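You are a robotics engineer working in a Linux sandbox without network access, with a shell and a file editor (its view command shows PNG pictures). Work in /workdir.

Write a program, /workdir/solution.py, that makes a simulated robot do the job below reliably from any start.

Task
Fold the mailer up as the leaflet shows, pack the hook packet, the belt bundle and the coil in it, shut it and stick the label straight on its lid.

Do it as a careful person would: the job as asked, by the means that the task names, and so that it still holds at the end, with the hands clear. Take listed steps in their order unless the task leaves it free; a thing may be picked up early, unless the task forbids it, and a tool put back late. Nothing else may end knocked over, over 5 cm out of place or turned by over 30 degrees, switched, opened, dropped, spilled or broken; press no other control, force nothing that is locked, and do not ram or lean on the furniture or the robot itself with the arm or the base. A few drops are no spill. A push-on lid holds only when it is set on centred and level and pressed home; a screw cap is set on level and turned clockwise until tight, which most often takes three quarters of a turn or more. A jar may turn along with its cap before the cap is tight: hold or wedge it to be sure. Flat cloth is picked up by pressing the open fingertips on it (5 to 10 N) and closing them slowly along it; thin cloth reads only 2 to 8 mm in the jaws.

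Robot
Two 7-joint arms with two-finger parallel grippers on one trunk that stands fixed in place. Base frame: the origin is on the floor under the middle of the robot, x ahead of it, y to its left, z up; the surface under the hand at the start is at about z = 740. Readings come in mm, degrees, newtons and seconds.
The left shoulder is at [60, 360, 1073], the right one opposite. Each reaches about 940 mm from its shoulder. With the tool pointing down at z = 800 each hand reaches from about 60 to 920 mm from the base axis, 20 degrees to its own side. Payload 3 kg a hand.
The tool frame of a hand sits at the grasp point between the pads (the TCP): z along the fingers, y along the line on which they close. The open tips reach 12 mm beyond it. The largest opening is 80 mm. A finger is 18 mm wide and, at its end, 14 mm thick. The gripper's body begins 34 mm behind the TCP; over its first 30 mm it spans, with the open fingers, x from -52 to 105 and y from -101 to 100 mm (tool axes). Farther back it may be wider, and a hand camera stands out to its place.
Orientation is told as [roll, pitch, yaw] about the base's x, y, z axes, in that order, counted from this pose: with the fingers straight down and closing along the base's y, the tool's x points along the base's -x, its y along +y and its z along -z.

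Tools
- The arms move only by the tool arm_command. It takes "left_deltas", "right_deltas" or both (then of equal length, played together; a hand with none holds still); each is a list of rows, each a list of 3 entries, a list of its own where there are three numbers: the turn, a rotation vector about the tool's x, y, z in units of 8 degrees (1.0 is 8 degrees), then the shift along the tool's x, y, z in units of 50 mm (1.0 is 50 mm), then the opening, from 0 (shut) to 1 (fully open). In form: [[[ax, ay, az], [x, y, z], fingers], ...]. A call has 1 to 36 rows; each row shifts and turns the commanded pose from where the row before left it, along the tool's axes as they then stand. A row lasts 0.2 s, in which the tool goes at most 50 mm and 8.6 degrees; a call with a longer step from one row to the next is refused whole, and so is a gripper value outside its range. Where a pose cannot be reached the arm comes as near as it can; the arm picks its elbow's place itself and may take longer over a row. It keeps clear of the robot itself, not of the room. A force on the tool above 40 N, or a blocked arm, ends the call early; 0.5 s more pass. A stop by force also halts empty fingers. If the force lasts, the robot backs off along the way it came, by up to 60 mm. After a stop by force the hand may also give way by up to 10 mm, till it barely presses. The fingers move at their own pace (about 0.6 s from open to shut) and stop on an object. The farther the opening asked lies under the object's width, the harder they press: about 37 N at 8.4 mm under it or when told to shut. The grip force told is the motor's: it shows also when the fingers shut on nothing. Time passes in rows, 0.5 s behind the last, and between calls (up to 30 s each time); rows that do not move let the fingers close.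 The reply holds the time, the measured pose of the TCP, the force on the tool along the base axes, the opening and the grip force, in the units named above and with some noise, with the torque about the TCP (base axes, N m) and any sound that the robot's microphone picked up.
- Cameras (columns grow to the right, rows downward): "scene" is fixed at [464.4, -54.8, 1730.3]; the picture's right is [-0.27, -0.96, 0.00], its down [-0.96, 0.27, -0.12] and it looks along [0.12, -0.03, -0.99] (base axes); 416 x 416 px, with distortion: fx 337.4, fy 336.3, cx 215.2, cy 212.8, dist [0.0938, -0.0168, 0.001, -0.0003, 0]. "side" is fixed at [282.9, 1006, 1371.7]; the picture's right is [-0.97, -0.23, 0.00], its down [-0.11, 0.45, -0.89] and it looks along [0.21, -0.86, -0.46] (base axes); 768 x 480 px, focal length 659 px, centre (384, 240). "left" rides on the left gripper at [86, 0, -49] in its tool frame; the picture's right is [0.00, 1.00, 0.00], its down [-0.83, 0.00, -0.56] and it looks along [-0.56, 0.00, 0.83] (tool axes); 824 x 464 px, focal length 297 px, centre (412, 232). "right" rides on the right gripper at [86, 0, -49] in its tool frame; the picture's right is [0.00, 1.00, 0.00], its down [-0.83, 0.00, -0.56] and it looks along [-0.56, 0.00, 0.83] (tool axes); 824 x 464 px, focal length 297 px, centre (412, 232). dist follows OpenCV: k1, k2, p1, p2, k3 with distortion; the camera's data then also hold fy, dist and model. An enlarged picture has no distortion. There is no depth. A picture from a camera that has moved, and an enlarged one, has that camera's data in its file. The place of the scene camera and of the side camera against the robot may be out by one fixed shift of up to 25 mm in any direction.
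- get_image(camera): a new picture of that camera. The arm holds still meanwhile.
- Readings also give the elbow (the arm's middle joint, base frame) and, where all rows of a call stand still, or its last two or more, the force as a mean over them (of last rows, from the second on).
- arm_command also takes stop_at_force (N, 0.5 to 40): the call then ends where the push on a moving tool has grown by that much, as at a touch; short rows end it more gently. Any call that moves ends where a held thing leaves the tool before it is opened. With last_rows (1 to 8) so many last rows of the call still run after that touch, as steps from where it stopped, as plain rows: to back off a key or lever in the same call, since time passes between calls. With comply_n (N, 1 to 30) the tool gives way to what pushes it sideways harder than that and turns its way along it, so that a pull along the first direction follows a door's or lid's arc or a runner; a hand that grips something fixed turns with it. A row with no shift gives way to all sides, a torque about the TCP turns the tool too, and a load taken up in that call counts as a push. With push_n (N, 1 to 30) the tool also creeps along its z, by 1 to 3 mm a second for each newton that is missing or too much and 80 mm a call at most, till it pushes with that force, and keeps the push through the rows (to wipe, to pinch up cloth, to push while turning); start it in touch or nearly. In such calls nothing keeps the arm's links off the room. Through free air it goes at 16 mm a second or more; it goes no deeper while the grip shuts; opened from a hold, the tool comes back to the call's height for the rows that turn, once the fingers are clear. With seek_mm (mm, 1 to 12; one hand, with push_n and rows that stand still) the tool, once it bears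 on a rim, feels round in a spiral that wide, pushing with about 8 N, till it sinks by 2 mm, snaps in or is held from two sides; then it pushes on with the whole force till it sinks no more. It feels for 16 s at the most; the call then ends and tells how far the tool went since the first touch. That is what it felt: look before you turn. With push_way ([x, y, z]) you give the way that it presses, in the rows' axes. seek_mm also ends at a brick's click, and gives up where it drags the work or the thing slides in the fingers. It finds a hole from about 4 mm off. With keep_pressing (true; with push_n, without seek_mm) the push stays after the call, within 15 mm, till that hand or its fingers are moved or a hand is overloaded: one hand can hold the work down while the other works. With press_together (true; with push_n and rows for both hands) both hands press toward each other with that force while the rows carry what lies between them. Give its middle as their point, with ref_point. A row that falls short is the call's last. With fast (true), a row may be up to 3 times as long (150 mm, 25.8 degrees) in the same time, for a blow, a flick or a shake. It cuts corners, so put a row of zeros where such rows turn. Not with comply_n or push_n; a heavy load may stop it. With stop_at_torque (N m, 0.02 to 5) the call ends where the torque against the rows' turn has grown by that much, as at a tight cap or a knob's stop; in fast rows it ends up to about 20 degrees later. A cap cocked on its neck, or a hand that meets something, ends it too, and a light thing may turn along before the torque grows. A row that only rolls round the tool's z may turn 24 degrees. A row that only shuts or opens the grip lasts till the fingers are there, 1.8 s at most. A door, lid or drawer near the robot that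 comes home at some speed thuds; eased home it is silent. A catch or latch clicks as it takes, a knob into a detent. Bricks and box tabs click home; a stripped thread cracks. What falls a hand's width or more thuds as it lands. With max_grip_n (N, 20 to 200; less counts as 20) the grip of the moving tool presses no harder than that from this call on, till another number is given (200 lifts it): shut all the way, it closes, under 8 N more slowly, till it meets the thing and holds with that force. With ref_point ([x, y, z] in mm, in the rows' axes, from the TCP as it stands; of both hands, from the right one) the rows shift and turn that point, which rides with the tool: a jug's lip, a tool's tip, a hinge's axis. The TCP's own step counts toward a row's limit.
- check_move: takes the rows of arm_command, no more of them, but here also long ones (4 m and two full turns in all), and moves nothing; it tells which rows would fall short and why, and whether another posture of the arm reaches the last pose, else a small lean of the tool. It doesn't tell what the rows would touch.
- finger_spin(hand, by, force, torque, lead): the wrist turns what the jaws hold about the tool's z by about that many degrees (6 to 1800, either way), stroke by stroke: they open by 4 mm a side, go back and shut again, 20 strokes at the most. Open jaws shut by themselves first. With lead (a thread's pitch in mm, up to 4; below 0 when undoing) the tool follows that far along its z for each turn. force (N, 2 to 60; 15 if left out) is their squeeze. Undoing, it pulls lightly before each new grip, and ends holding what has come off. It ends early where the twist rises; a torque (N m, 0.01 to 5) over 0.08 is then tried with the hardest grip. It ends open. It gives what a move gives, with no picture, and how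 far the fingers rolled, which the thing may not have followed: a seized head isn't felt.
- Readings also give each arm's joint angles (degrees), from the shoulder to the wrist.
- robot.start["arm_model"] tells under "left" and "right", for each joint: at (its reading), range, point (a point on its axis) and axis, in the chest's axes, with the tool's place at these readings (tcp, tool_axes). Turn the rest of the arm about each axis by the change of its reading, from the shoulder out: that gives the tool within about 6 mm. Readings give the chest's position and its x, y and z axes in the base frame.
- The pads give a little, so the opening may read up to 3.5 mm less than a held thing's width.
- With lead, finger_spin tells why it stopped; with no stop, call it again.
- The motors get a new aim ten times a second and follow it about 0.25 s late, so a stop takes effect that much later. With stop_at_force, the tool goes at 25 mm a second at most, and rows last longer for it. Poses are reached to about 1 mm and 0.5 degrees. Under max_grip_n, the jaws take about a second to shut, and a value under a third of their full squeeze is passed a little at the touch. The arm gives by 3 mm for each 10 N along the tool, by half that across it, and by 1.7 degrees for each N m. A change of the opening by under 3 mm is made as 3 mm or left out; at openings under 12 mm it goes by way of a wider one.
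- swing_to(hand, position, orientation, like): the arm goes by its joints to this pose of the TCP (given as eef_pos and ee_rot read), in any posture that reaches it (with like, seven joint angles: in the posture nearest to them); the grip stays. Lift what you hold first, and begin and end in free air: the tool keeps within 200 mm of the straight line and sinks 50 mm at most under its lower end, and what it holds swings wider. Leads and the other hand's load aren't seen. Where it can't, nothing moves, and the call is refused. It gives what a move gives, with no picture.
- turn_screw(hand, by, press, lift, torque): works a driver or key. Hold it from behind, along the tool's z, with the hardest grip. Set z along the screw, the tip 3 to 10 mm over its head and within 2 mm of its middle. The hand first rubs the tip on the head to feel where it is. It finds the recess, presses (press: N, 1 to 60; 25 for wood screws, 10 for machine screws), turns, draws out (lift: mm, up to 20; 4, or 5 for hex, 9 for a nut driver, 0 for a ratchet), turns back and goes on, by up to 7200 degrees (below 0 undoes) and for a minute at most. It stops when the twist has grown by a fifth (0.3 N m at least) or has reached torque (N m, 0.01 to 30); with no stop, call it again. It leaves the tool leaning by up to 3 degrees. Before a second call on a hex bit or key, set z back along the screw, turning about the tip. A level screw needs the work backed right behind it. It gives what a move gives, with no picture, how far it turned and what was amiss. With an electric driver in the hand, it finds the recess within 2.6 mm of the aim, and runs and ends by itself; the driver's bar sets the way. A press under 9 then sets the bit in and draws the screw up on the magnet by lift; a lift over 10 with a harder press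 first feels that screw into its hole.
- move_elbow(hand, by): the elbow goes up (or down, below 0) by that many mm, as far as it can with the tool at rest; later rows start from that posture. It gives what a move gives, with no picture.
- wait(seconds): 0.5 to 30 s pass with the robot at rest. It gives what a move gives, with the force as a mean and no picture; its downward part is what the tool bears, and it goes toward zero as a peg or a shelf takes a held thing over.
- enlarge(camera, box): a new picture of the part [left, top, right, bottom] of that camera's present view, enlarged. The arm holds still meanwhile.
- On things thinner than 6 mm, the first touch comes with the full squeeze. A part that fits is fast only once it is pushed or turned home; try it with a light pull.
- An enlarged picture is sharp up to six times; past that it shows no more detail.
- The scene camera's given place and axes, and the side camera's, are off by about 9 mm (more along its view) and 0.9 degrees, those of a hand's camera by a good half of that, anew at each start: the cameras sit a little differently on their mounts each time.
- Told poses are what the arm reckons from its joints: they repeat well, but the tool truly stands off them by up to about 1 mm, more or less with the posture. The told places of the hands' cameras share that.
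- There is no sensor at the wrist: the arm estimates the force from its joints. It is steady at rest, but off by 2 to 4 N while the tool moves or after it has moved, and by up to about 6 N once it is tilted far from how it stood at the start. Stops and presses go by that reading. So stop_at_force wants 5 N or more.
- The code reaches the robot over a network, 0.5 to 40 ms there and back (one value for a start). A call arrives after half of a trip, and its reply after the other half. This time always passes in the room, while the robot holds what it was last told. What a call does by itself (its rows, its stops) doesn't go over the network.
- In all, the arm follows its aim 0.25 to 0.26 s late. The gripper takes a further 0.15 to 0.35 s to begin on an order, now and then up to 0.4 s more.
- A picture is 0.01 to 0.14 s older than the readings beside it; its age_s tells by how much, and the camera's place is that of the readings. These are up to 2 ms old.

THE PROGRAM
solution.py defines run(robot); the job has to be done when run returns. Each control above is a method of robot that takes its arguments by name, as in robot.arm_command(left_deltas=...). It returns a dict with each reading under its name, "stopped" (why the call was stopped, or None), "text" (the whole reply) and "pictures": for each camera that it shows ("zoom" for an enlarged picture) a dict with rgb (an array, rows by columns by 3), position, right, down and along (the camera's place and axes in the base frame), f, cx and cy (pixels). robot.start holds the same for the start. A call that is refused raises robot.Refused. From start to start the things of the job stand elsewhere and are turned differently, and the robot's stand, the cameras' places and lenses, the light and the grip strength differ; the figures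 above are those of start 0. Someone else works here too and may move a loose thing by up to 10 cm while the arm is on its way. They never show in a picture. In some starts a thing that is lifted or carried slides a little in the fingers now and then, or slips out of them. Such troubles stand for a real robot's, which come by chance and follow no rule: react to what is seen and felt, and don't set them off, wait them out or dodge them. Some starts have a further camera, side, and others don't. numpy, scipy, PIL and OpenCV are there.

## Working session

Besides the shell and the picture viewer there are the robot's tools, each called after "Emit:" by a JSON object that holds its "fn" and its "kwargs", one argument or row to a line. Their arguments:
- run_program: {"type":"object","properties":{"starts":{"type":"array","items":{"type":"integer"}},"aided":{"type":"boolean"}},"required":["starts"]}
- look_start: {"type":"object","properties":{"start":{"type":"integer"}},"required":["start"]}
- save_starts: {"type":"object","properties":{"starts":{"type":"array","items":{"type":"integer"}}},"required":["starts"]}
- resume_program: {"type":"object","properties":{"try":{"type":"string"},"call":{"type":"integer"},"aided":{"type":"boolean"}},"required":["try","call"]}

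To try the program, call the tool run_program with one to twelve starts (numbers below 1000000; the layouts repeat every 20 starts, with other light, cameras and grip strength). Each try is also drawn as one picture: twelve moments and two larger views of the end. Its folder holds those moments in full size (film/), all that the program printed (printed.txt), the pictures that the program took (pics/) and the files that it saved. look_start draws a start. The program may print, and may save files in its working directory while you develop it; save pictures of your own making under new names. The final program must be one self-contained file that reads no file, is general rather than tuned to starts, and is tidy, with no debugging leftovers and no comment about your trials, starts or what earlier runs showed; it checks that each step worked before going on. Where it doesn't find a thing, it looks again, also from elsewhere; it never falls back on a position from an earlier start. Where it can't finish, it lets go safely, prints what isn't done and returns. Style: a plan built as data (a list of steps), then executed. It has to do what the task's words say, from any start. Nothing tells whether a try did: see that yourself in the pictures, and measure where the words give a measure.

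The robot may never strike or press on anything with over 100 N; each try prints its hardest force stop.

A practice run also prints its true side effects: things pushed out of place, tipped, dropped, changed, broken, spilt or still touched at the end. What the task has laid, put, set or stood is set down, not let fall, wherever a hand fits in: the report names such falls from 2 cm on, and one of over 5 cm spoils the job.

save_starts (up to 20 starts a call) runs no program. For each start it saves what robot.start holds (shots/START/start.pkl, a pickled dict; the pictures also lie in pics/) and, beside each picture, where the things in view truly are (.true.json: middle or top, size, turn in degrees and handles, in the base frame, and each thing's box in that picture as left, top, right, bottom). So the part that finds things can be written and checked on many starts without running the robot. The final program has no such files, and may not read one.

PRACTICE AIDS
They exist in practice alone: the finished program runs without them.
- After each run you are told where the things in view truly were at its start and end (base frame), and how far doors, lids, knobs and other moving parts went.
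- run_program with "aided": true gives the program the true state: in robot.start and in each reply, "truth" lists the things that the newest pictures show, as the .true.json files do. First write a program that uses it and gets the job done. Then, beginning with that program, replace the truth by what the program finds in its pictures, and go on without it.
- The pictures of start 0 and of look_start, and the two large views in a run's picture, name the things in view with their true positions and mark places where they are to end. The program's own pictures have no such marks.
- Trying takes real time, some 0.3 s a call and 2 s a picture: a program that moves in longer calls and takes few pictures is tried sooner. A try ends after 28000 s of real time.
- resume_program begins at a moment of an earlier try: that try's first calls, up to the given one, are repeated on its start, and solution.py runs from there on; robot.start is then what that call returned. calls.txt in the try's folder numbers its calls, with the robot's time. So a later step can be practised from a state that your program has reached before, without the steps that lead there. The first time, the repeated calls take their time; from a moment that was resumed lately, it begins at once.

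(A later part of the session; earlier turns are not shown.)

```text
truly, at the start (base frame, mm): mailer middle [588.0, 99.0, 741.0], turned -68.0 degrees; hook packet middle [556.0, 401.0, 748.0], turned -132.0 degrees; mailer inside top [591.0, 101.0, 743.0], turned -68.0 degrees; belt bundle middle [452.0, 482.0, 748.0], turned -175.0 degrees; coil middle [659.0, 426.0, 748.0], turned 76.0 degrees; label middle [487.0, -352.0, 815.0], turned -81.0 degrees; mailer right outer wall middle [639.0, -29.0, 741.0], turned to -0.0 degrees (shut 90.0, open 0.0); mailer right wall top middle [653.0, -64.0, 741.0], turned to 0.0 degrees (shut 90.0, open 0.0); mailer right inner wall middle [666.0, -99.0, 741.0], turned to 0.0 degrees (shut 90.0, open 0.0); mailer right back ear middle [714.0, 16.0, 741.0], turned to 0.0 degrees (shut 90.0, open 0.0); mailer right front ear middle [552.0, -48.0, 741.0], turned to -0.0 degrees (shut 90.0, open 0.0); mailer left inner wall middle [509.0, 298.0, 741.0], turned to 0.0 degrees (shut 90.0, open 0.0); mailer right lid wing middle [794.0, 55.0, 741.0], turned to 0.0 degrees (shut 90.0, open 0.0); mailer back wall middle [670.0, 132.0, 741.0], turned to -0.0 degrees (shut 90.0, open 0.0); mailer left wall top middle [523.0, 263.0, 741.0], turned to 0.0 degrees (shut 90.0, open 0.0); mailer left front ear middle [461.0, 183.0, 741.0], turned to -0.0 degrees (shut 90.0, open 0.0)
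truly, at the end (base frame, mm): mailer middle [447.0, -13.0, 741.0], turned -92.0 degrees; hook packet middle [450.0, -15.0, 751.0], turned -1.0 degrees; mailer inside top [451.0, -13.0, 743.0], turned -92.0 degrees; belt bundle middle [448.0, -68.0, 751.0], turned -130.0 degrees; coil middle [451.0, 39.0, 751.0], turned 121.0 degrees; label middle [449.0, -33.0, 810.0], turned -93.0 degrees; mailer lid middle [448.0, -13.0, 808.0], turned to 91.5 degrees (shut 90.0, open 0.0); mailer right wall top middle [444.0, -113.0, 811.0], turned to 82.7 degrees (shut 90.0, open 0.0); mailer left wall top middle [451.0, 87.0, 811.0], turned to 86.0 degrees (shut 90.0, open 0.0); mailer back wall middle [501.0, -15.0, 776.0], turned to 91.1 degrees (shut 90.0, open 0.0); mailer right lid wing middle [446.0, -104.0, 783.0], turned to 92.5 degrees (shut 90.0, open 0.0); mailer front wall middle [393.0, -11.0, 776.0], turned to 89.3 degrees (shut 90.0, open 0.0); mailer tuck flap middle [396.0, -11.0, 775.0], turned to 88.2 degrees (shut 90.0, open 0.0); mailer right inner wall middle [444.0, -109.0, 777.0], turned to 96.6 degrees (shut 90.0, open 0.0); mailer right outer wall middle [443.0, -116.0, 776.0], turned to 89.6 degrees (shut 90.0, open 0.0); mailer right front ear middle [413.0, -112.0, 775.0], turned to 89.5 degrees (shut 90.0, open 0.0)
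truly, parts that move: mailer right outer wall turns from 90 (shut) to 0 (open) degrees: -0 at the start, -5.6 to 90.4 on the way, 89.6 at the end; mailer right wall top turns from 90 (shut) to 0 (open) degrees: 0 at the start, -0.6 to 99.2 on the way, 82.7 at the end; mailer right inner wall turns from 90 (shut) to 0 (open) degrees: 0 at the start, 0 to 106.6 on the way, 96.6 at the end; mailer right back ear turns from 90 (shut) to 0 (open) degrees: 0 at the start, -61.6 to 149.7 on the way, 89.5 at the end; mailer right front ear turns from 90 (shut) to 0 (open) degrees: -0 at the start, -0.1 to 161.2 on the way, 89.5 at the end; mailer left inner wall turns from 90 (shut) to 0 (open) degrees: 0 at the start, -0.1 to 106.7 on the way, 93.3 at the end; mailer right lid wing turns from 90 (shut) to 0 (open) degrees: 0 at the start, -1.3 to 157.3 on the way, 92.5 at the end; mailer back wall turns from 90 (shut) to 0 (open) degrees: -0 at the start, -1.2 to 92.6 on the way, 91.1 at the end
The mailer is folded, packed, shut and labelled.

start 173: the program ran to its end; ended at 1024 s after 396 calls; force stops 1, the hardest at 40 N; side effects: none; picture: runs/116_start173/film.png
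truly, at the start (base frame, mm): mailer middle [554.0, 146.0, 741.0], turned -156.0 degrees; hook packet middle [369.0, 350.0, 748.0], turned -36.0 degrees; mailer inside top [556.0, 143.0, 743.0], turned -156.0 degrees; belt bundle middle [297.0, 188.0, 748.0], turned 166.0 degrees; coil middle [526.0, 366.0, 748.0], turned -145.0 degrees; label middle [576.0, -378.0, 815.0], turned -102.0 degrees; mailer front wall middle [519.0, 227.0, 741.0], turned to 0.0 degrees (shut 90.0, open 0.0); mailer right front ear middle [406.0, 176.0, 741.0], turned to -0.0 degrees (shut 90.0, open 0.0); mailer left front ear middle [633.0, 276.0, 741.0], turned to -0.0 degrees (shut 90.0, open 0.0); mailer right back ear middle [476.0, 17.0, 741.0], turned to 0.0 degrees (shut 90.0, open 0.0); mailer right lid wing middle [517.0, -61.0, 741.0], turned to 0.0 degrees (shut 90.0, open 0.0); mailer right inner wall middle [359.0, 61.0, 741.0], turned to 0.0 degrees (shut 90.0, open 0.0); mailer right wall top middle [393.0, 76.0, 741.0], turned to 0.0 degrees (shut 90.0, open 0.0); mailer right outer wall middle [428.0, 91.0, 741.0], turned to -0.0 degrees (shut 90.0, open 0.0); mailer left outer wall middle [681.0, 202.0, 741.0], turned to -0.0 degrees (shut 90.0, open 0.0); mailer lid middle [625.0, -14.0, 741.0], turned to -0.0 degrees (shut 90.0, open 0.0)
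truly, at the end (base frame, mm): mailer middle [451.0, -14.0, 741.0], turned -92.0 degrees; hook packet middle [452.0, -16.0, 751.0], turned -1.0 degrees; mailer inside top [455.0, -14.0, 743.0], turned -92.0 degrees; belt bundle middle [452.0, -71.0, 751.0], turned -148.0 degrees; coil middle [453.0, 37.0, 751.0], turned -102.0 degrees; label middle [454.0, -36.0, 810.0], turned -92.0 degrees; mailer lid middle [452.0, -14.0, 808.0], turned to 91.5 degrees (shut 90.0, open 0.0); mailer right wall top middle [448.0, -114.0, 811.0], turned to 85.9 degrees (shut 90.0, open 0.0); mailer left wall top middle [455.0, 86.0, 811.0], turned to 86.3 degrees (shut 90.0, open 0.0); mailer back wall middle [505.0, -16.0, 776.0], turned to 91.0 degrees (shut 90.0, open 0.0); mailer right lid wing middle [450.0, -105.0, 783.0], turned to 93.2 degrees (shut 90.0, open 0.0); mailer front wall middle [397.0, -12.0, 776.0], turned to 89.3 degrees (shut 90.0, open 0.0); mailer tuck flap middle [400.0, -12.0, 775.0], turned to 88.1 degrees (shut 90.0, open 0.0); mailer right inner wall middle [448.0, -111.0, 777.0], turned to 93.5 degrees (shut 90.0, open 0.0); mailer right outer wall middle [447.0, -118.0, 776.0], turned to 89.6 degrees (shut 90.0, open 0.0); mailer right back ear middle [477.0, -115.0, 774.0], turned to 89.5 degrees (shut 90.0, open 0.0)
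truly, parts that move: mailer front wall turns from 90 (shut) to 0 (open) degrees: 0 at the start, 0 to 125.9 on the way, 89.3 at the end; mailer right front ear turns from 90 (shut) to 0 (open) degrees: -0 at the start, -0.2 to 162.1 on the way, 89.5 at the end; mailer left front ear turns from 90 (shut) to 0 (open) degrees: -0 at the start, -0 to 164 on the way, 89.5 at the end; mailer right back ear turns from 90 (shut) to 0 (open) degrees: 0 at the start, -63 to 149.7 on the way, 89.5 at the end; mailer right lid wing turns from 90 (shut) to 0 (open) degrees: 0 at the start, -1.4 to 158.5 on the way, 93.2 at the end; mailer right inner wall turns from 90 (shut) to 0 (open) degrees: 0 at the start, 0 to 109.5 on the way, 93.5 at the end; mailer right wall top turns from 90 (shut) to 0 (open) degrees: 0 at the start, -0.7 to 99.1 on the way, 85.9 at the end; mailer right outer wall turns from 90 (shut) to 0 (open) degrees: -0 at the start, -5.9 to 90.4 on the way, 89.6 at the end
Trouble at 'move the loose things aside': stopped in row 15 (left hand): the held thing left the tool; the commanded pose is now the measured one
Trouble at 'move the loose things aside': stopped in row 1 (left hand): the held thing left the tool; the commanded pose is now the measured one
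The mailer is folded, packed, shut and labelled.

start 174: the program ran to its end; ended at 1008 s after 390 calls; force stops 1, the hardest at 40 N; side effects: none; picture: runs/116_start174/film.png
truly, at the start (base frame, mm): mailer middle [604.0, -7.0, 741.0], turned 156.0 degrees; hook packet middle [704.0, 199.0, 748.0], turned -134.0 degrees; mailer inside top [602.0, -11.0, 743.0], turned 156.0 degrees; belt bundle middle [597.0, 343.0, 748.0], turned 29.0 degrees; coil middle [433.0, 246.0, 748.0], turned 62.0 degrees; label middle [431.0, -437.0, 815.0], turned -127.0 degrees; mailer left lid wing middle [640.0, -215.0, 741.0], turned to 0.0 degrees (shut 90.0, open 0.0); mailer left back ear middle [681.0, -137.0, 741.0], turned to 0.0 degrees (shut 90.0, open 0.0); mailer lid middle [532.0, -168.0, 741.0], turned to -0.0 degrees (shut 90.0, open 0.0); mailer back wall middle [568.0, -88.0, 741.0], turned to -0.0 degrees (shut 90.0, open 0.0); mailer tuck flap middle [499.0, -244.0, 741.0], turned to -0.0 degrees (shut 90.0, open 0.0); mailer left outer wall middle [730.0, -63.0, 741.0], turned to -0.0 degrees (shut 90.0, open 0.0); mailer left wall top middle [764.0, -79.0, 741.0], turned to 0.0 degrees (shut 90.0, open 0.0); mailer left inner wall middle [798.0, -94.0, 741.0], turned to 0.0 degrees (shut 90.0, open 0.0); mailer right lid wing middle [425.0, -120.0, 741.0], turned to 0.0 degrees (shut 90.0, open 0.0); mailer right back ear middle [455.0, -37.0, 741.0], turned to 0.0 degrees (shut 90.0, open 0.0)
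truly, at the end (base frame, mm): mailer middle [458.0, -11.0, 741.0], turned -91.0 degrees; hook packet middle [460.0, -13.0, 751.0], turned -1.0 degrees; mailer inside top [462.0, -11.0, 743.0], turned -91.0 degrees; belt bundle middle [456.0, -67.0, 751.0], turned 74.0 degrees; coil middle [460.0, 42.0, 751.0], turned 105.0 degrees; label middle [457.0, -34.0, 810.0], turned -92.0 degrees; mailer lid middle [458.0, -11.0, 808.0], turned to 91.5 degrees (shut 90.0, open 0.0); mailer right wall top middle [455.0, -111.0, 811.0], turned to 83.7 degrees (shut 90.0, open 0.0); mailer left wall top middle [460.0, 89.0, 811.0], turned to 84.4 degrees (shut 90.0, open 0.0); mailer right lid wing middle [457.0, -101.0, 783.0], turned to 93.6 degrees (shut 90.0, open 0.0); mailer back wall middle [511.0, -12.0, 776.0], turned to 91.0 degrees (shut 90.0, open 0.0); mailer front wall middle [403.0, -10.0, 776.0], turned to 89.3 degrees (shut 90.0, open 0.0); mailer tuck flap middle [406.0, -10.0, 775.0], turned to 88.1 degrees (shut 90.0, open 0.0); mailer right inner wall middle [455.0, -107.0, 777.0], turned to 95.7 degrees (shut 90.0, open 0.0); mailer right outer wall middle [455.0, -115.0, 776.0], turned to 89.6 degrees (shut 90.0, open 0.0); mailer right front ear middle [425.0, -110.0, 775.0], turned to 89.5 degrees (shut 90.0, open 0.0)
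truly, parts that move: mailer left lid wing turns from 90 (shut) to 0 (open) degrees: 0 at the start, -2.3 to 161.6 on the way, 94.8 at the end; mailer left back ear turns from 90 (shut) to 0 (open) degrees: 0 at the start, -64.2 to 150.8 on the way, 89.5 at the end; mailer lid turns from 90 (shut) to 0 (open) degrees: -0 at the start, -43.2 to 91.5 on the way, 91.5 at the end; mailer back wall turns from 90 (shut) to 0 (open) degrees: -0 at the start, -0.7 to 91.2 on the way, 91 at the end; mailer tuck flap turns from 90 (shut) to 0 (open) degrees: -0 at the start, -0 to 131.1 on the way, 88.1 at the end; mailer left outer wall turns from 90 (shut) to 0 (open) degrees: -0 at the start, -0.7 to 90.3 on the way, 89.6 at the end; mailer left wall top turns from 90 (shut) to 0 (open) degrees: 0 at the start, 0 to 99.1 on the way, 84.4 at the end; mailer left inner wall turns from 90 (shut) to 0 (open) degrees: 0 at the start, 0 to 110.6 on the way, 95 at the end
The mailer is folded, packed, shut and labelled.

start 175: the program ran to its end; ended at 1047 s after 415 calls; force stops 1, the hardest at 40 N; side effects: none; picture: runs/116_start175/film.png
truly, at the start (base frame, mm): mailer middle [463.0, 67.0, 741.0], turned -157.0 degrees; hook packet middle [408.0, 275.0, 748.0], turned 156.0 degrees; mailer inside top [465.0, 64.0, 743.0], turned -157.0 degrees; belt bundle middle [312.0, 233.0, 748.0], turned -6.0 degrees; coil middle [306.0, 413.0, 748.0], turned 140.0 degrees; label middle [587.0, -323.0, 815.0], turned -126.0 degrees; mailer lid middle [531.0, -95.0, 741.0], turned to -0.0 degrees (shut 90.0, open 0.0); mailer tuck flap middle [563.0, -171.0, 741.0], turned to -0.0 degrees (shut 90.0, open 0.0); mailer back wall middle [497.0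, -15.0, 741.0], turned to -0.0 degrees (shut 90.0, open 0.0); mailer left lid wing middle [639.0, -49.0, 741.0], turned to 0.0 degrees (shut 90.0, open 0.0); mailer right lid wing middle [422.0, -140.0, 741.0], turned to 0.0 degrees (shut 90.0, open 0.0); mailer left back ear middle [611.0, 35.0, 741.0], turned to 0.0 degrees (shut 90.0, open 0.0); mailer right back ear middle [382.0, -61.0, 741.0], turned to 0.0 degrees (shut 90.0, open 0.0); mailer left front ear middle [544.0, 195.0, 741.0], turned to -0.0 degrees (shut 90.0, open 0.0); label feeder middle [618.0, -346.0, 777.0], turned -126.0 degrees; mailer left outer wall middle [590.0, 120.0, 741.0], turned to -0.0 degrees (shut 90.0, open 0.0)
truly, at the end (base frame, mm): mailer middle [456.0, -12.0, 741.0], turned -93.0 degrees; hook packet middle [457.0, -18.0, 751.0], turned 177.0 degrees; mailer inside top [460.0, -13.0, 743.0], turned -93.0 degrees; belt bundle middle [455.0, -71.0, 751.0], turned 36.0 degrees; coil middle [459.0, 38.0, 751.0], turned -177.0 degrees; label middle [455.0, -35.0, 810.0], turned -93.0 degrees; mailer lid middle [456.0, -12.0, 808.0], turned to 91.5 degrees (shut 90.0, open 0.0); mailer right wall top middle [451.0, -112.0, 811.0], turned to 82.5 degrees (shut 90.0, open 0.0); mailer left wall top middle [460.0, 88.0, 811.0], turned to 86.6 degrees (shut 90.0, open 0.0); mailer right lid wing middle [453.0, -103.0, 783.0], turned to 94.0 degrees (shut 90.0, open 0.0); mailer back wall middle [509.0, -15.0, 776.0], turned to 91.0 degrees (shut 90.0, open 0.0); mailer front wall middle [401.0, -10.0, 776.0], turned to 89.3 degrees (shut 90.0, open 0.0); mailer tuck flap middle [404.0, -10.0, 775.0], turned to 88.1 degrees (shut 90.0, open 0.0); mailer right inner wall middle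 [451.0, -109.0, 777.0], turned to 96.8 degrees (shut 90.0, open 0.0); mailer right outer wall middle [451.0, -116.0, 776.0], turned to 89.6 degrees (shut 90.0, open 0.0); mailer right front ear middle [421.0, -111.0, 775.0], turned to 89.5 degrees (shut 90.0, open 0.0)
truly, parts that move: mailer lid turns from 90 (shut) to 0 (open) degrees: -0 at the start, -41.4 to 91.5 on the way, 91.5 at the end; mailer tuck flap turns from 90 (shut) to 0 (open) degrees: -0 at the start, -0.1 to 128 on the way, 88.1 at the end; mailer back wall turns from 90 (shut) to 0 (open) degrees: -0 at the start, -0.7 to 92 on the way, 91 at the end; mailer left lid wing turns from 90 (shut) to 0 (open) degrees: 0 at the start, -1.9 to 163.6 on the way, 94.3 at the end; mailer right lid wing turns from 90 (shut) to 0 (open) degrees: 0 at the start, -1.3 to 163 on the way, 94 at the end; mailer left back ear turns from 90 (shut) to 0 (open) degrees: 0 at the start, -68.1 to 149.9 on the way, 89.5 at the end; mailer right back ear turns from 90 (shut) to 0 (open) degrees: 0 at the start, -68.1 to 144 on the way, 89.5 at the end; mailer left front ear turns from 90 (shut) to 0 (open) degrees: -0 at the start, -0.5 to 161.2 on the way, 89.5 at the end
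The mailer is folded, packed, shut and labelled.
```

```bash
cd /workdir; cat src/*.py | diff - solution.py && echo same; diff solution.py runs/116_start164/solution.py && echo same_as_run; ls runs/116_start170 runs/116_start170/pics | head -60; cat runs/116_start170/printed.txt; echo ----; cat runs/116_start165/printed.txt
```

```text
same
same_as_run
runs/116_start170:
calls.txt
film
film.png
pics
printed.txt
solution.py

runs/116_start170/pics:
000_left.json
000_left.png
000_right.json
000_right.png
000_scene.json
000_scene.png
000_side.json
000_side.png
002_left.json
002_left.png
003_right.json
003_right.png
006_left.json
006_left.png
007_right.json
007_right.png
010_left.json
010_left.png
011_right.json
011_right.png
014_left.json
014_left.png
015_right.json
015_right.png
020_left.json
020_left.png
022_left.json
022_left.png
025_left.json
025_left.png
027_left.json
027_left.png
030_left.json
030_left.png
032_left.json
032_left.png
035_left.json
035_left.png
037_left.json
037_left.png
040_left.json
040_left.png
042_left.json
042_left.png
045_left.json
045_left.png
047_left.json
047_left.png
050_left.json
050_left.png
051_right.json
Trouble at 'move the loose things aside': the hook packet does not stay where it is seen
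Trouble at 'move the loose things aside': the hook packet does not stay where it is seen
Trouble at 'move the loose things aside': the hook packet does not stay where it is seen
Trouble at 'move the loose things aside': the hook packet does not stay where it is seen
Trouble at 'move the loose things aside': the hook packet does not stay where it is seen
Gave up (the check does not hold). Not done: move the loose things aside; slide the blank to the bench's edge; fold the front wall up; fold the back wall up; fold the left ears in; fold the right ears in; roll and lock the right wall; roll and lock the left wall; pack the belt bundle; keep the side walls free; pack the coil; keep the side walls free; pack the hook packet; keep the side walls free; fold the left wing in; fold the right wing in; fold the tuck flap; shut the lid; stick the label on.
----
Trouble at 'fold the front wall up': stopped in row 21 (right hand): the held thing left the tool; the commanded pose is now the measured one
Trouble at 'fold the front wall up': stopped in row 5 (right hand): the held thing left the tool; the commanded pose is now the measured one
Trouble at 'fold the front wall up': stopped in row 24 (right hand): the held thing left the tool; the commanded pose is now the measured one
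Trouble at 'fold the front wall up': there is no card in the fingers
Trouble at 'fold the front wall up': stopped in row 18 (right hand): the held thing left the tool; the commanded pose is now the measured one
Trouble at 'fold the front wall up': stopped in row 18 (right hand): the held thing left the tool; the commanded pose is now the measured one
Trouble at 'fold the front wall up': stopped in row 19 (right hand): the held thing left the tool; the commanded pose is now the measured one
Trouble at 'fold the front wall up': there is no card in the fingers
Trouble at 'fold the front wall up': stopped in row 18 (right hand): the held thing left the tool; the commanded pose is now the measured one
Trouble at 'fold the front wall up': there is no card in the fingers
Trouble at 'fold the front wall up': stopped in row 19 (right hand): the held thing left the tool; the commanded pose is now the measured one
Trouble at 'fold the front wall up': stopped in row 18 (right hand): the held thing left the tool; the commanded pose is now the measured one
Trouble at 'fold the front wall up': stopped in row 8 (right hand): the held thing left the tool; the commanded pose is now the measured one
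Trouble at 'fold the front wall up': stopped in row 19 (right hand): the held thing left the tool; the commanded pose is now the measured one
Gave up (the check does not hold). Not done: fold the front wall up; fold the back wall up; fold the left ears in; fold the right ears in; roll and lock the right wall; roll and lock the left wall; pack the belt bundle; keep the side walls free; pack the coil; keep the side walls free; pack the hook packet; keep the side walls free; fold the left wing in; fold the right wing in; fold the tuck flap; shut the lid; stick the label on.
```

View /workdir/runs/116_start170/film.png

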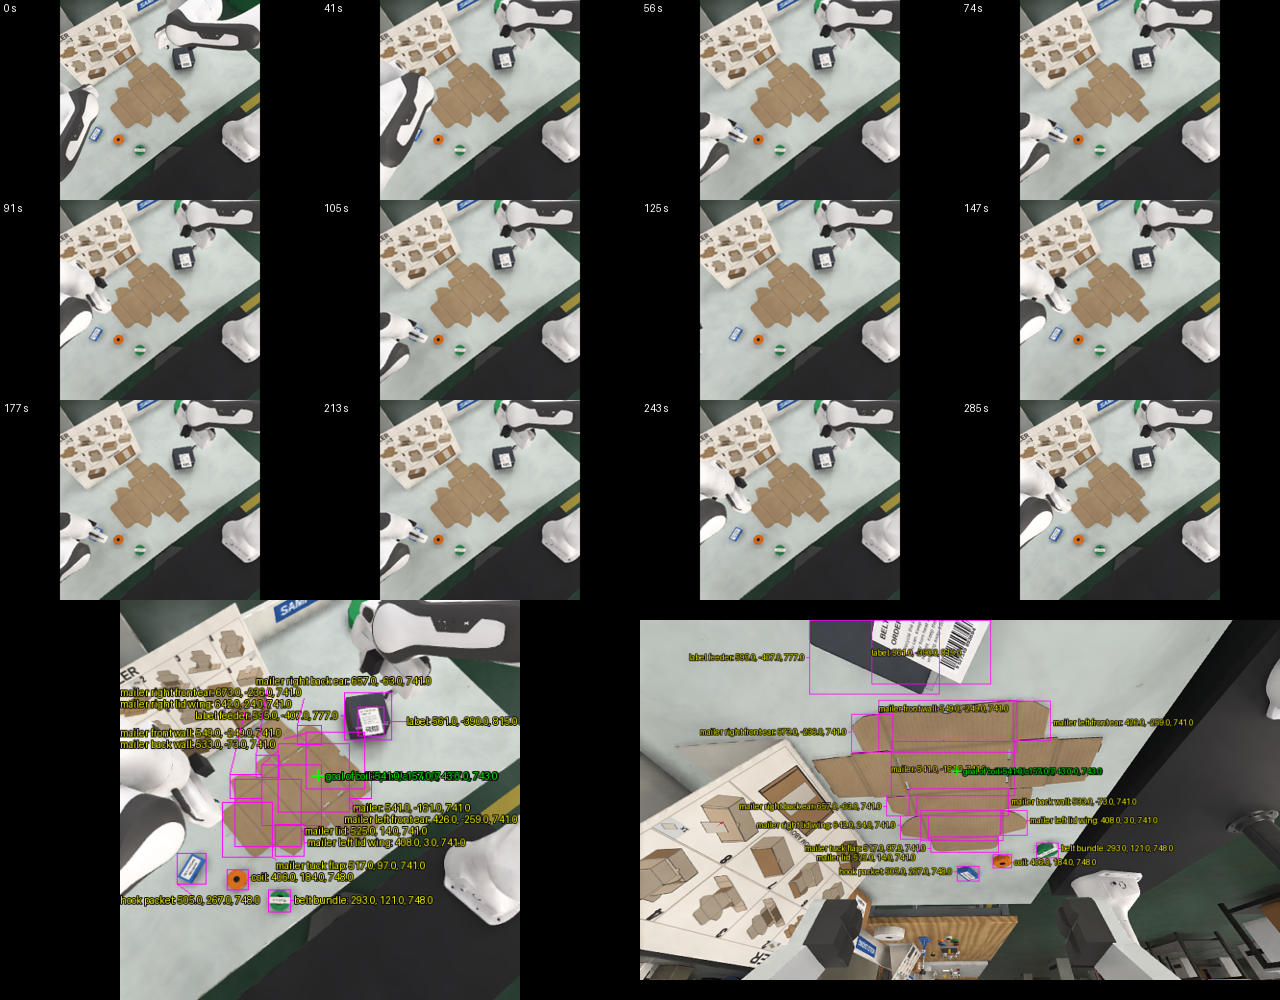

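View /workdir/runs/116_start165/film.png

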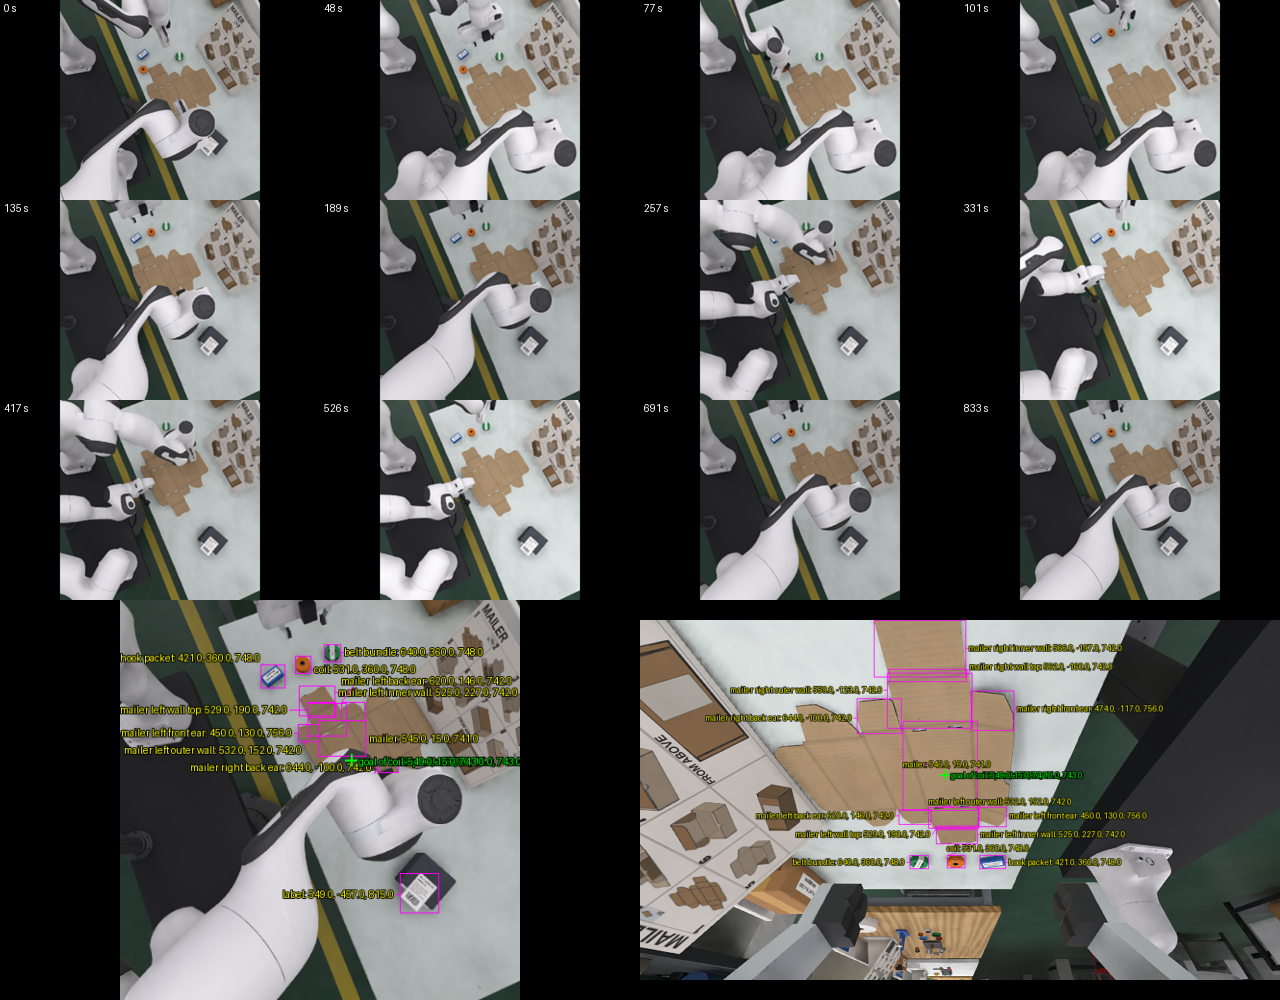

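```bash
cd /workdir; grep -n "does not stay where" -B48 -A22 solution.py | cut -c1-130
```

```text
900-        self.doubts.update(dict.fromkeys(folds, doubt))
901-
902-    def settle(self, creases):
903-        """Notes that these creases are held square by the box itself."""
904-        self.mailer.folds.update(dict.fromkeys(creases, 90.0))
905-        self.doubts = {crease: doubt for crease, doubt in self.doubts.items() if crease not in creases}
906-
907-    def views(self, ways):
908-        self.arms.visit(ways)
909-        return [self.eyes.view(side) for side in ways]
910-
911-    def beside(self, side, swing=0):
912-        """The waypoint from which a hand looks at the mailer from its own side."""
913-        middle = level(*self.mailer.frame.point((0, MIDDLE, 0))[:2], -90)
914-        return lookout(middle, (0, 0, 45), 90 - side * (90 + swing), 48, 430)
915-
916-    def look(self):
917-        """Draws both hands back to the mailer's sides and finds it anew."""
918-        views = []
919-        for swing in (0, 35, -35):
920-            views += self.views({side: self.beside(side, swing) for side in HANDS})
921-            if self.find_mailer(views):
922-                return
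923-        raise Failed("the mailer is not to be found")
924-
925-    def find_mailer(self, views):
926-        """Fits the mailer as it is expected and, after a mishap, also as it was earlier."""
927-        def fit(frame, shift):
928-            return max((self.eyes.mailer(views, Mailer(frame, folds), self.doubts, shift)
929-                        for folds in [self.mailer.folds, *self.earlier]), key=lambda found: found[1])
930-
931-        mailer, share = fit(self.mailer.frame, 6.0)
932-        if share < 0.6:
933-            flat = self.mailer.angle("back") < 20 and self.eyes.blank(views)
934-            mailer, share = fit(flat.frame, 6.0) if flat else fit(self.mailer.frame, 50.0)
935-        if share >= 0.6:
936-            self.mailer, self.doubts, self.earlier = mailer, {}, []
937-        return share >= 0.6
938-
939-    def hover(self, side, way):
940-        """Sends a hand to way(mailer's frame), and anew while the other hand sees that the mailer has been moved."""
941-        for _ in range(5):
942-            before = self.mailer
943-            self.arms.travel({side: [way(before.frame)]})
944-            self.find_mailer([self.eyes.view(-side)])
945-            if norm(self.mailer.frame.origin - before.frame.origin) < 6:
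946-                self.mailer = before
947-                return before.frame
948:        raise Failed("the mailer does not stay where it is seen")
949-
950-    def crowding(self, frame, zones, margin=30.0):
951-        """Grows as these zones of a frame come within the margin of the feeder."""
952-        return max(0.0, margin - min(distance_to(zone, frame, self.feeder).min() for zone in zones)) ** 2
953-
954-    def blank_crowding(self, frame):
955-        """Grows as the flat blank comes near the feeder, the leaflet or the robot."""
956-        x = frame.point([(u, v, 0) for us, vs in BLANK_ZONES for u in us for v in vs])[:, 0]
957-        return self.crowding(frame, BLANK_ZONES) + max(0.0, x.max() + 10 - self.back, ROBOT_FRONT - x.min()) ** 2
958-
959-    def let_go(self):
960-        """Sets down what the hands carry, opens them and lifts them clear, wherever they are."""
961-        arms = self.arms
962-        for side in sorted(HANDS, key=lambda side: arms.width(side) < 5):
963-            arms.aim[side] = arms.pose(side)
964-            if arms.tip(side)[2] < BENCH + 220:
965-                if arms.gap[side] == 0 and arms.width(side) > 30:
966-                    arms.send({side: [Way(np.array([*arms.aim[side][0][:2], BENCH + TIP + 5]))]}, stop_at_force=7)
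967-                arms.send({side: [Way(gap=min(OPEN, arms.width(side) + 30), rows=4)]})
968-                clear = Way(*arms.aim[side]).back(50)
969-                arms.send({side: [clear, Way(np.array([*clear.point[:2], BENCH + 260]))]})
970-
--
1158-
1159-    def way(z, rows=1):
1160-        return job.mailer.frame.way((*place, z), axes, 27, at=(0, -toward * np.sign(axes[0, 1]) * 13.5, TIP), rows=rows)
1161-
1162-    arms.travel({side: [way(130), way(50)]})
1163-    if not arms.send({side: [way(12, 22)]}, stop_at_force=6):
1164-        raise Failed("there is nothing under the fingers")
1165-    arms.bear_down(side, 3)
1166-
1167-
1168-def shift(job, side, *steps):
1169-    """Moves a hand by steps along the mailer's axes."""
1170-    points = job.arms.aim[side][0] + np.cumsum(steps, axis=0) @ job.mailer.frame.axes.T
1171-    job.arms.work({side: [Way(point, rows=8) for point in points]})
1172-
1173-
1174-def search_item(job, item):
1175-    """Looks for an item around the place where it last was."""
1176-    around, views = level(*job.items[item].origin[:2], 0), []
1177-    for camera in (90, 180, 10):
1178-        views += job.views({LEFT: lookout(around, (0, 0, 0), camera, 22, 380)})
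1179-        frame = job.eyes.item(views, item)
1180-        if frame:
1181-            return frame
1182-    raise Failed(f"the {item.name} is not to be found")
1183-
1184-
1185-def pick(job, item):
1186-    """Lifts an item a little with the left hand; gives the frame in which it lay."""
1187-    def over(z, gap=None, rows=1):
1188-        return hand_for(job, item).way((0, 0, z), tool(0), gap, rows=rows)
1189-
1190-    arms = job.arms
1191-    for _ in range(6):
1192-        arms.travel({LEFT: [over(120, OPEN), over(55)]})
1193-        before, seen = job.items[item], job.eyes.item([job.eyes.view(LEFT)], item)
1194-        job.items[item] = seen or search_item(job, item)
1195-        if not seen or norm(seen.origin - before.origin) > 8:
1196-            continue
1197-        if room_for_hand(job, hand_for(job, item)) > 3:
1198-            arms.travel({LEFT: [over(30, item.width + 22)]})
1199-            arms.work({LEFT: [over(item.grip, rows=7), Way(gap=0, rows=5), over(item.grip + CARRY, rows=3)]})
1200-            check_item(job, item)
1201-            return seen
1202-        u, v, _ = job.mailer.frame.local(seen.origin)
1203-        pin(job, LEFT, (min(u - 8, -138), v), LEFT)
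1204-        shift(job, LEFT, (STAGING[0] - u, STAGING[1] - v, 0), (0, 0, 100))
1205-        job.items[item] = level(*job.mailer.frame.point((*STAGING, 0))[:2], seen.yaw)
1206:    raise Failed(f"the {item.name} does not stay where it is seen")
1207-
1208-
1209-def check_item(job, item):
1210-    if abs(job.arms.width(LEFT) - item.width) > 6:
1211-        raise Failed(f"the {item.name} is not in the fingers")
1212-
1213-
1214-def packed_at(job):
1215-    """The u and v of what lies in the mailer."""
1216-    return {item: job.mailer.frame.local(job.items[item].origin)[:2] for item in ITEMS if item in job.packed}
1217-
1218-
1219-def pack(job, item):
1220-    """Sets an item down in the mailer: the round ones at its two ends, nudged outward, and the packet between them."""
1221-    arms, frame = job.arms, job.mailer.frame
1222-    side = 0 if not item.round else LEFT if sum(u for u, _ in packed_at(job).values()) > 0 else RIGHT
1223-    axes, place, z = about_y(-15 * side) @ tool(-90), 46.5 * side, 17 if side else 28
1224-
1225-    def way(u, height, gap=None, rows=1):
1226-        return frame.way((u, 2, height), axes, gap, rows=rows)
1227-
1228-    pick(job, item)
```

```bash
cd /workdir; grep -n "^def \|^class \|    def " solution.py | cut -c1-110; sed -n 15,50p runs/116_start170/calls.txt | cut -c1-220
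```

```text
31:class Failed(Exception):
37:def turn(vector):
42:def turn_of(matrix):
46:def about_x(angle):
50:def about_y(angle):
54:def about_z(angle):
58:def ray(angle):
62:def heading(vector):
66:def wrap(angle, period=360.0):
70:def norm(vector):
74:def tool(camera, lean=0.0, toward=0.0):
79:def split_tool(axes, side):
87:def join_tool(parts):
92:class Way:
99:    def back(self, distance):
105:class Frame:
111:    def yaw(self):
114:    def point(self, local):
117:    def local(self, point):
120:    def moved(self, *shift):
123:    def turned(self, rotation, pivot):
127:    def way(self, local, axes, gap=None, at=(0, 0, TIP), rows=1):
132:    def carrying(self, way, goal, rows=1):
137:def level(x, y, yaw, height=0.0):
142:def cramp(side, way):
148:def uncramped(side, way):
157:def lookout(frame, target, camera, tilt, distance):
162:def finger_way(frame, finger, local, axes, gap, up=0.0, rows=1):
169:def eased(length, top, gentle):
180:class Arms:
183:    def __init__(self, robot):
190:    def note(self, reply):
195:    def read(self, side, name):
198:    def pose(self, side):
202:    def tip(self, side):
206:    def width(self, side):
209:    def give(self, side):
213:    def miss(self, side):
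218:    def poses(self, paths):
241:    def play(self, rows, **options):
255:    def lost_touch(self, stopped):
259:    def send(self, paths, despite=(), **options):
275:    def work(self, paths, despite=(JOLT,)):
281:    def travel(self, paths):
295:    def swing(self, side, posture):
303:    def visit(self, ways):
313:    def bear_down(self, side, give=5.5):
322:    def take(self, side, way):
328:    def check_grip(self, side):
332:    def leave(self, side, gap=30, distance=70):
337:    def wait(self, seconds):
340:    def picture(self, camera):
350:def both_halves(points):
355:def panels():
385:def folded(panel, folds):
396:def panel_point(panel, flat, folds):
402:def edgewise(inward, camera):
409:class Pinch:
416:    def way(self, frame, folds, gap=0, rows=1):
422:class Mailer:
427:    def angle(self, crease):
430:    def slab(self, panel):
435:    def slabs(self):
439:def along_outline(outline, step):
449:class Body:
452:    def __init__(self, outlines, thickness, step, dark_edges=False):
465:    def rim_points(self, slabs, ahead=0.0):
470:def rectangle(half_u, half_v):
474:def circle(radius):
479:class Item:
487:    def round(self):
491:    def grip(self):
496:    def body(self):
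519:def box_points(*spans):
523:def hand_parts(gap):
533:class View:
536:    def __init__(self, picture, side, cast, mount, robot_parts):
553:    def remount(self, mount):
557:    def project(self, points):
561:    def hull(self, points):
566:    def covered(self, clouds, shrink):
572:    def shows(self, colour):
579:    def shows_item(self, item):
582:    def shows_bench(self):
585:    def tint(self, colour):
590:    def sample(self, image, pixels):
595:    def from_above(self, image, z):
600:def merged(maps):
606:def blobs(mask):
612:def best_match(evidence, parts, yaws):
618:    def agreement(outlines, sign, yaw):
635:def silhouette(view, body, slabs):
656:def find_edges(view, signal, pixels, normals, reach):
670:def fit_edges(views, signals, body, place, start, spread, reaches=(8, 4, 2.5)):
685:        def misses(trial):
694:def fit_areas(views, colour, body, place, start, spread):
699:    def score(trial):
714:class Eyes:
717:    def __init__(self, arms):
722:    def view(self, side):
732:    def blank(self, views):
739:    def calibrate(self, views, blank):
741:        def place(values):
753:    def mailer(self, views, guess, doubts, shift=6.0):
755:        def state(values):
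758:        def place(values):
772:    def item(self, views, item):
791:    def contents(self, view, box):
803:    def label(self, views, front):
815:    def label_on(self, views, lid):
817:        def place(values):
824:    def bare(self, views):
828:    def front_edge(self, views):
835:    def back_limit(self, views, blank, items):
862:def distance_to(zone, frame, points):
870:class Job:
873:    def __init__(self, robot):
884:    def place(self):
889:    def flat_place(self):
894:    def edge_place(self):
897:    def expect(self, folds, doubt=12.0):
902:    def settle(self, creases):
907:    def views(self, ways):
911:    def beside(self, side, swing=0):
916:    def look(self):
925:    def find_mailer(self, views):
927:        def fit(frame, shift):
939:    def hover(self, side, way):
950:    def crowding(self, frame, zones, margin=30.0):
954:    def blank_crowding(self, frame):
959:    def let_go(self):
972:def survey(job):
992:def choose_spot(job):
994:    def cost(spot):
1004:def choose_lid_spot(job):
1018:class Cage:
1023:    def way(self, side, frame, slack, z, rows=1):
1027:    def cost(self, job, frames):
1040:def pose_of(frame):
1045:def between(poses, step):
1052:def plan_slide(job):
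1056:    def plan(centre):
1070:def at_edge(job):
1076:def slide_blank(job):
1101:def in_the_way(job):
1105:    def test(points, margin=0.0):
1111:def way_is_clear(job):
1115:def clear_the_way(job):
1135:def room_for_hand(job, hand):
1142:def hand_for(job, item):
1146:    def cost(camera):
1155:def pin(job, side, place, toward):
1159:    def way(z, rows=1):
1168:def shift(job, side, *steps):
1174:def search_item(job, item):
1185:def pick(job, item):
1187:    def over(z, gap=None, rows=1):
1209:def check_item(job, item):
1214:def packed_at(job):
1219:def pack(job, item):
1225:    def way(u, height, gap=None, rows=1):
1243:def strays(job):
1248:def draw_in(job):
1253:    def backing(out, z):
1264:def look_inside(job):
1283:def closing(start, end=0):
1288:def lift_front(job):
1296:    def stop(frame, slack, z, rows=1):
1299:    def lip(frame, slack, z, lean, depth, gap=OPEN, rows=1):
1321:def fold_front(job):
1339:def wing_way(frame, back, lid, wing=0, gap=0, rows=3):
1343:def presser(frame, z, rows=1):
1348:def lift_wing(job):
1362:def fold_back(job):
1401:def hold_front(job, side):
1412:def hook(frame, side, u, v, z, gap=70, rows=1):
1417:def nudge_back(job, side):
1429:def hook_back_ear(job, side):
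1438:def push_ear(job, side, end, wall):
1443:    def way(angle, out=0, up=0, rows=1):
1461:def fold_ears(job, side):
1472:def leading(frame, side, u, z, lean=0, gap=70, rows=3):
1478:def roll_side(job, side, held):
1491:def gather_side(job, side):
1493:    def way(u, z, lean, gap, rows=3):
1502:def lock_side(job, side):
1506:    def astride(z, gap, rows=4):
1522:def fold_side(job, side):
1549:def hold_side(job):
1551:    def way(frame, gap, rows=1):
1561:def fold_wing(job, side):
1570:    def way(u, ahead, gap, slant=70, v=184, rows=4):
1586:def fold_flap(job):
1589:    def way(lid, flap, gap=0, rows=3):
1603:def heel(frame, lid, gap, lean, rows=3):
1609:def fork(frame, lid, flap, gap, off=0, rows=3):
1615:def catch_flap(job):
1635:def tuck_flap(job):
1650:def shut_lid(job):
1673:def label_way(frame, roll, finger, v, z, lean, gap, up=0.0, rows=3):
1679:def find_label(job):
1681:    def seen_from(way):
1697:def peel_label(job):
1704:    def way(v, z, gap=46, rows=3):
1707:    def bending(back, gap=46, rows=3):
1725:def hanging(lid, roll, tilt, lean, above=0, gap=0, rows=3):
1731:def lay_label(job, lid, roll):
1735:    def holding(z, gap, rows):
1746:def dab_label(job, lid):
1754:def stick_label(job):
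1766:def look_at_label(job):
1776:class Step:
1789:def folded_to(least, *creases):
1793:def wall_stands(job, side):
1797:def packing(item):
1830:def carry_out(job, step):
1853:def run(robot):
15 56.2 s get_image
16 58.9 s arm_command
17 58.9 s get_image
18 62.1 s arm_command
19 62.1 s get_image
20 64.8 s arm_command
21 64.8 s get_image
22 68.0 s arm_command
23 68.0 s get_image
24 70.8 s arm_command
25 70.8 s get_image
26 73.9 s arm_command
27 73.9 s get_image
28 76.7 s arm_command
29 76.7 s get_image
30 79.8 s arm_command
31 79.9 s get_image
32 82.6 s arm_command
33 82.6 s get_image
34 85.8 s arm_command
35 85.8 s get_image
36 88.5 s arm_command
37 88.5 s get_image
38 91.4 s arm_command
39 91.4 s get_image
40 91.5 s get_image
41 98.3 s swing_to
42 104.7 s arm_command
43 104.7 s get_image
44 107.4 s arm_command
45 107.5 s get_image
46 110.6 s arm_command
47 110.6 s get_image
48 113.3 s arm_command
49 113.4 s get_image
50 116.5 s arm_command
```

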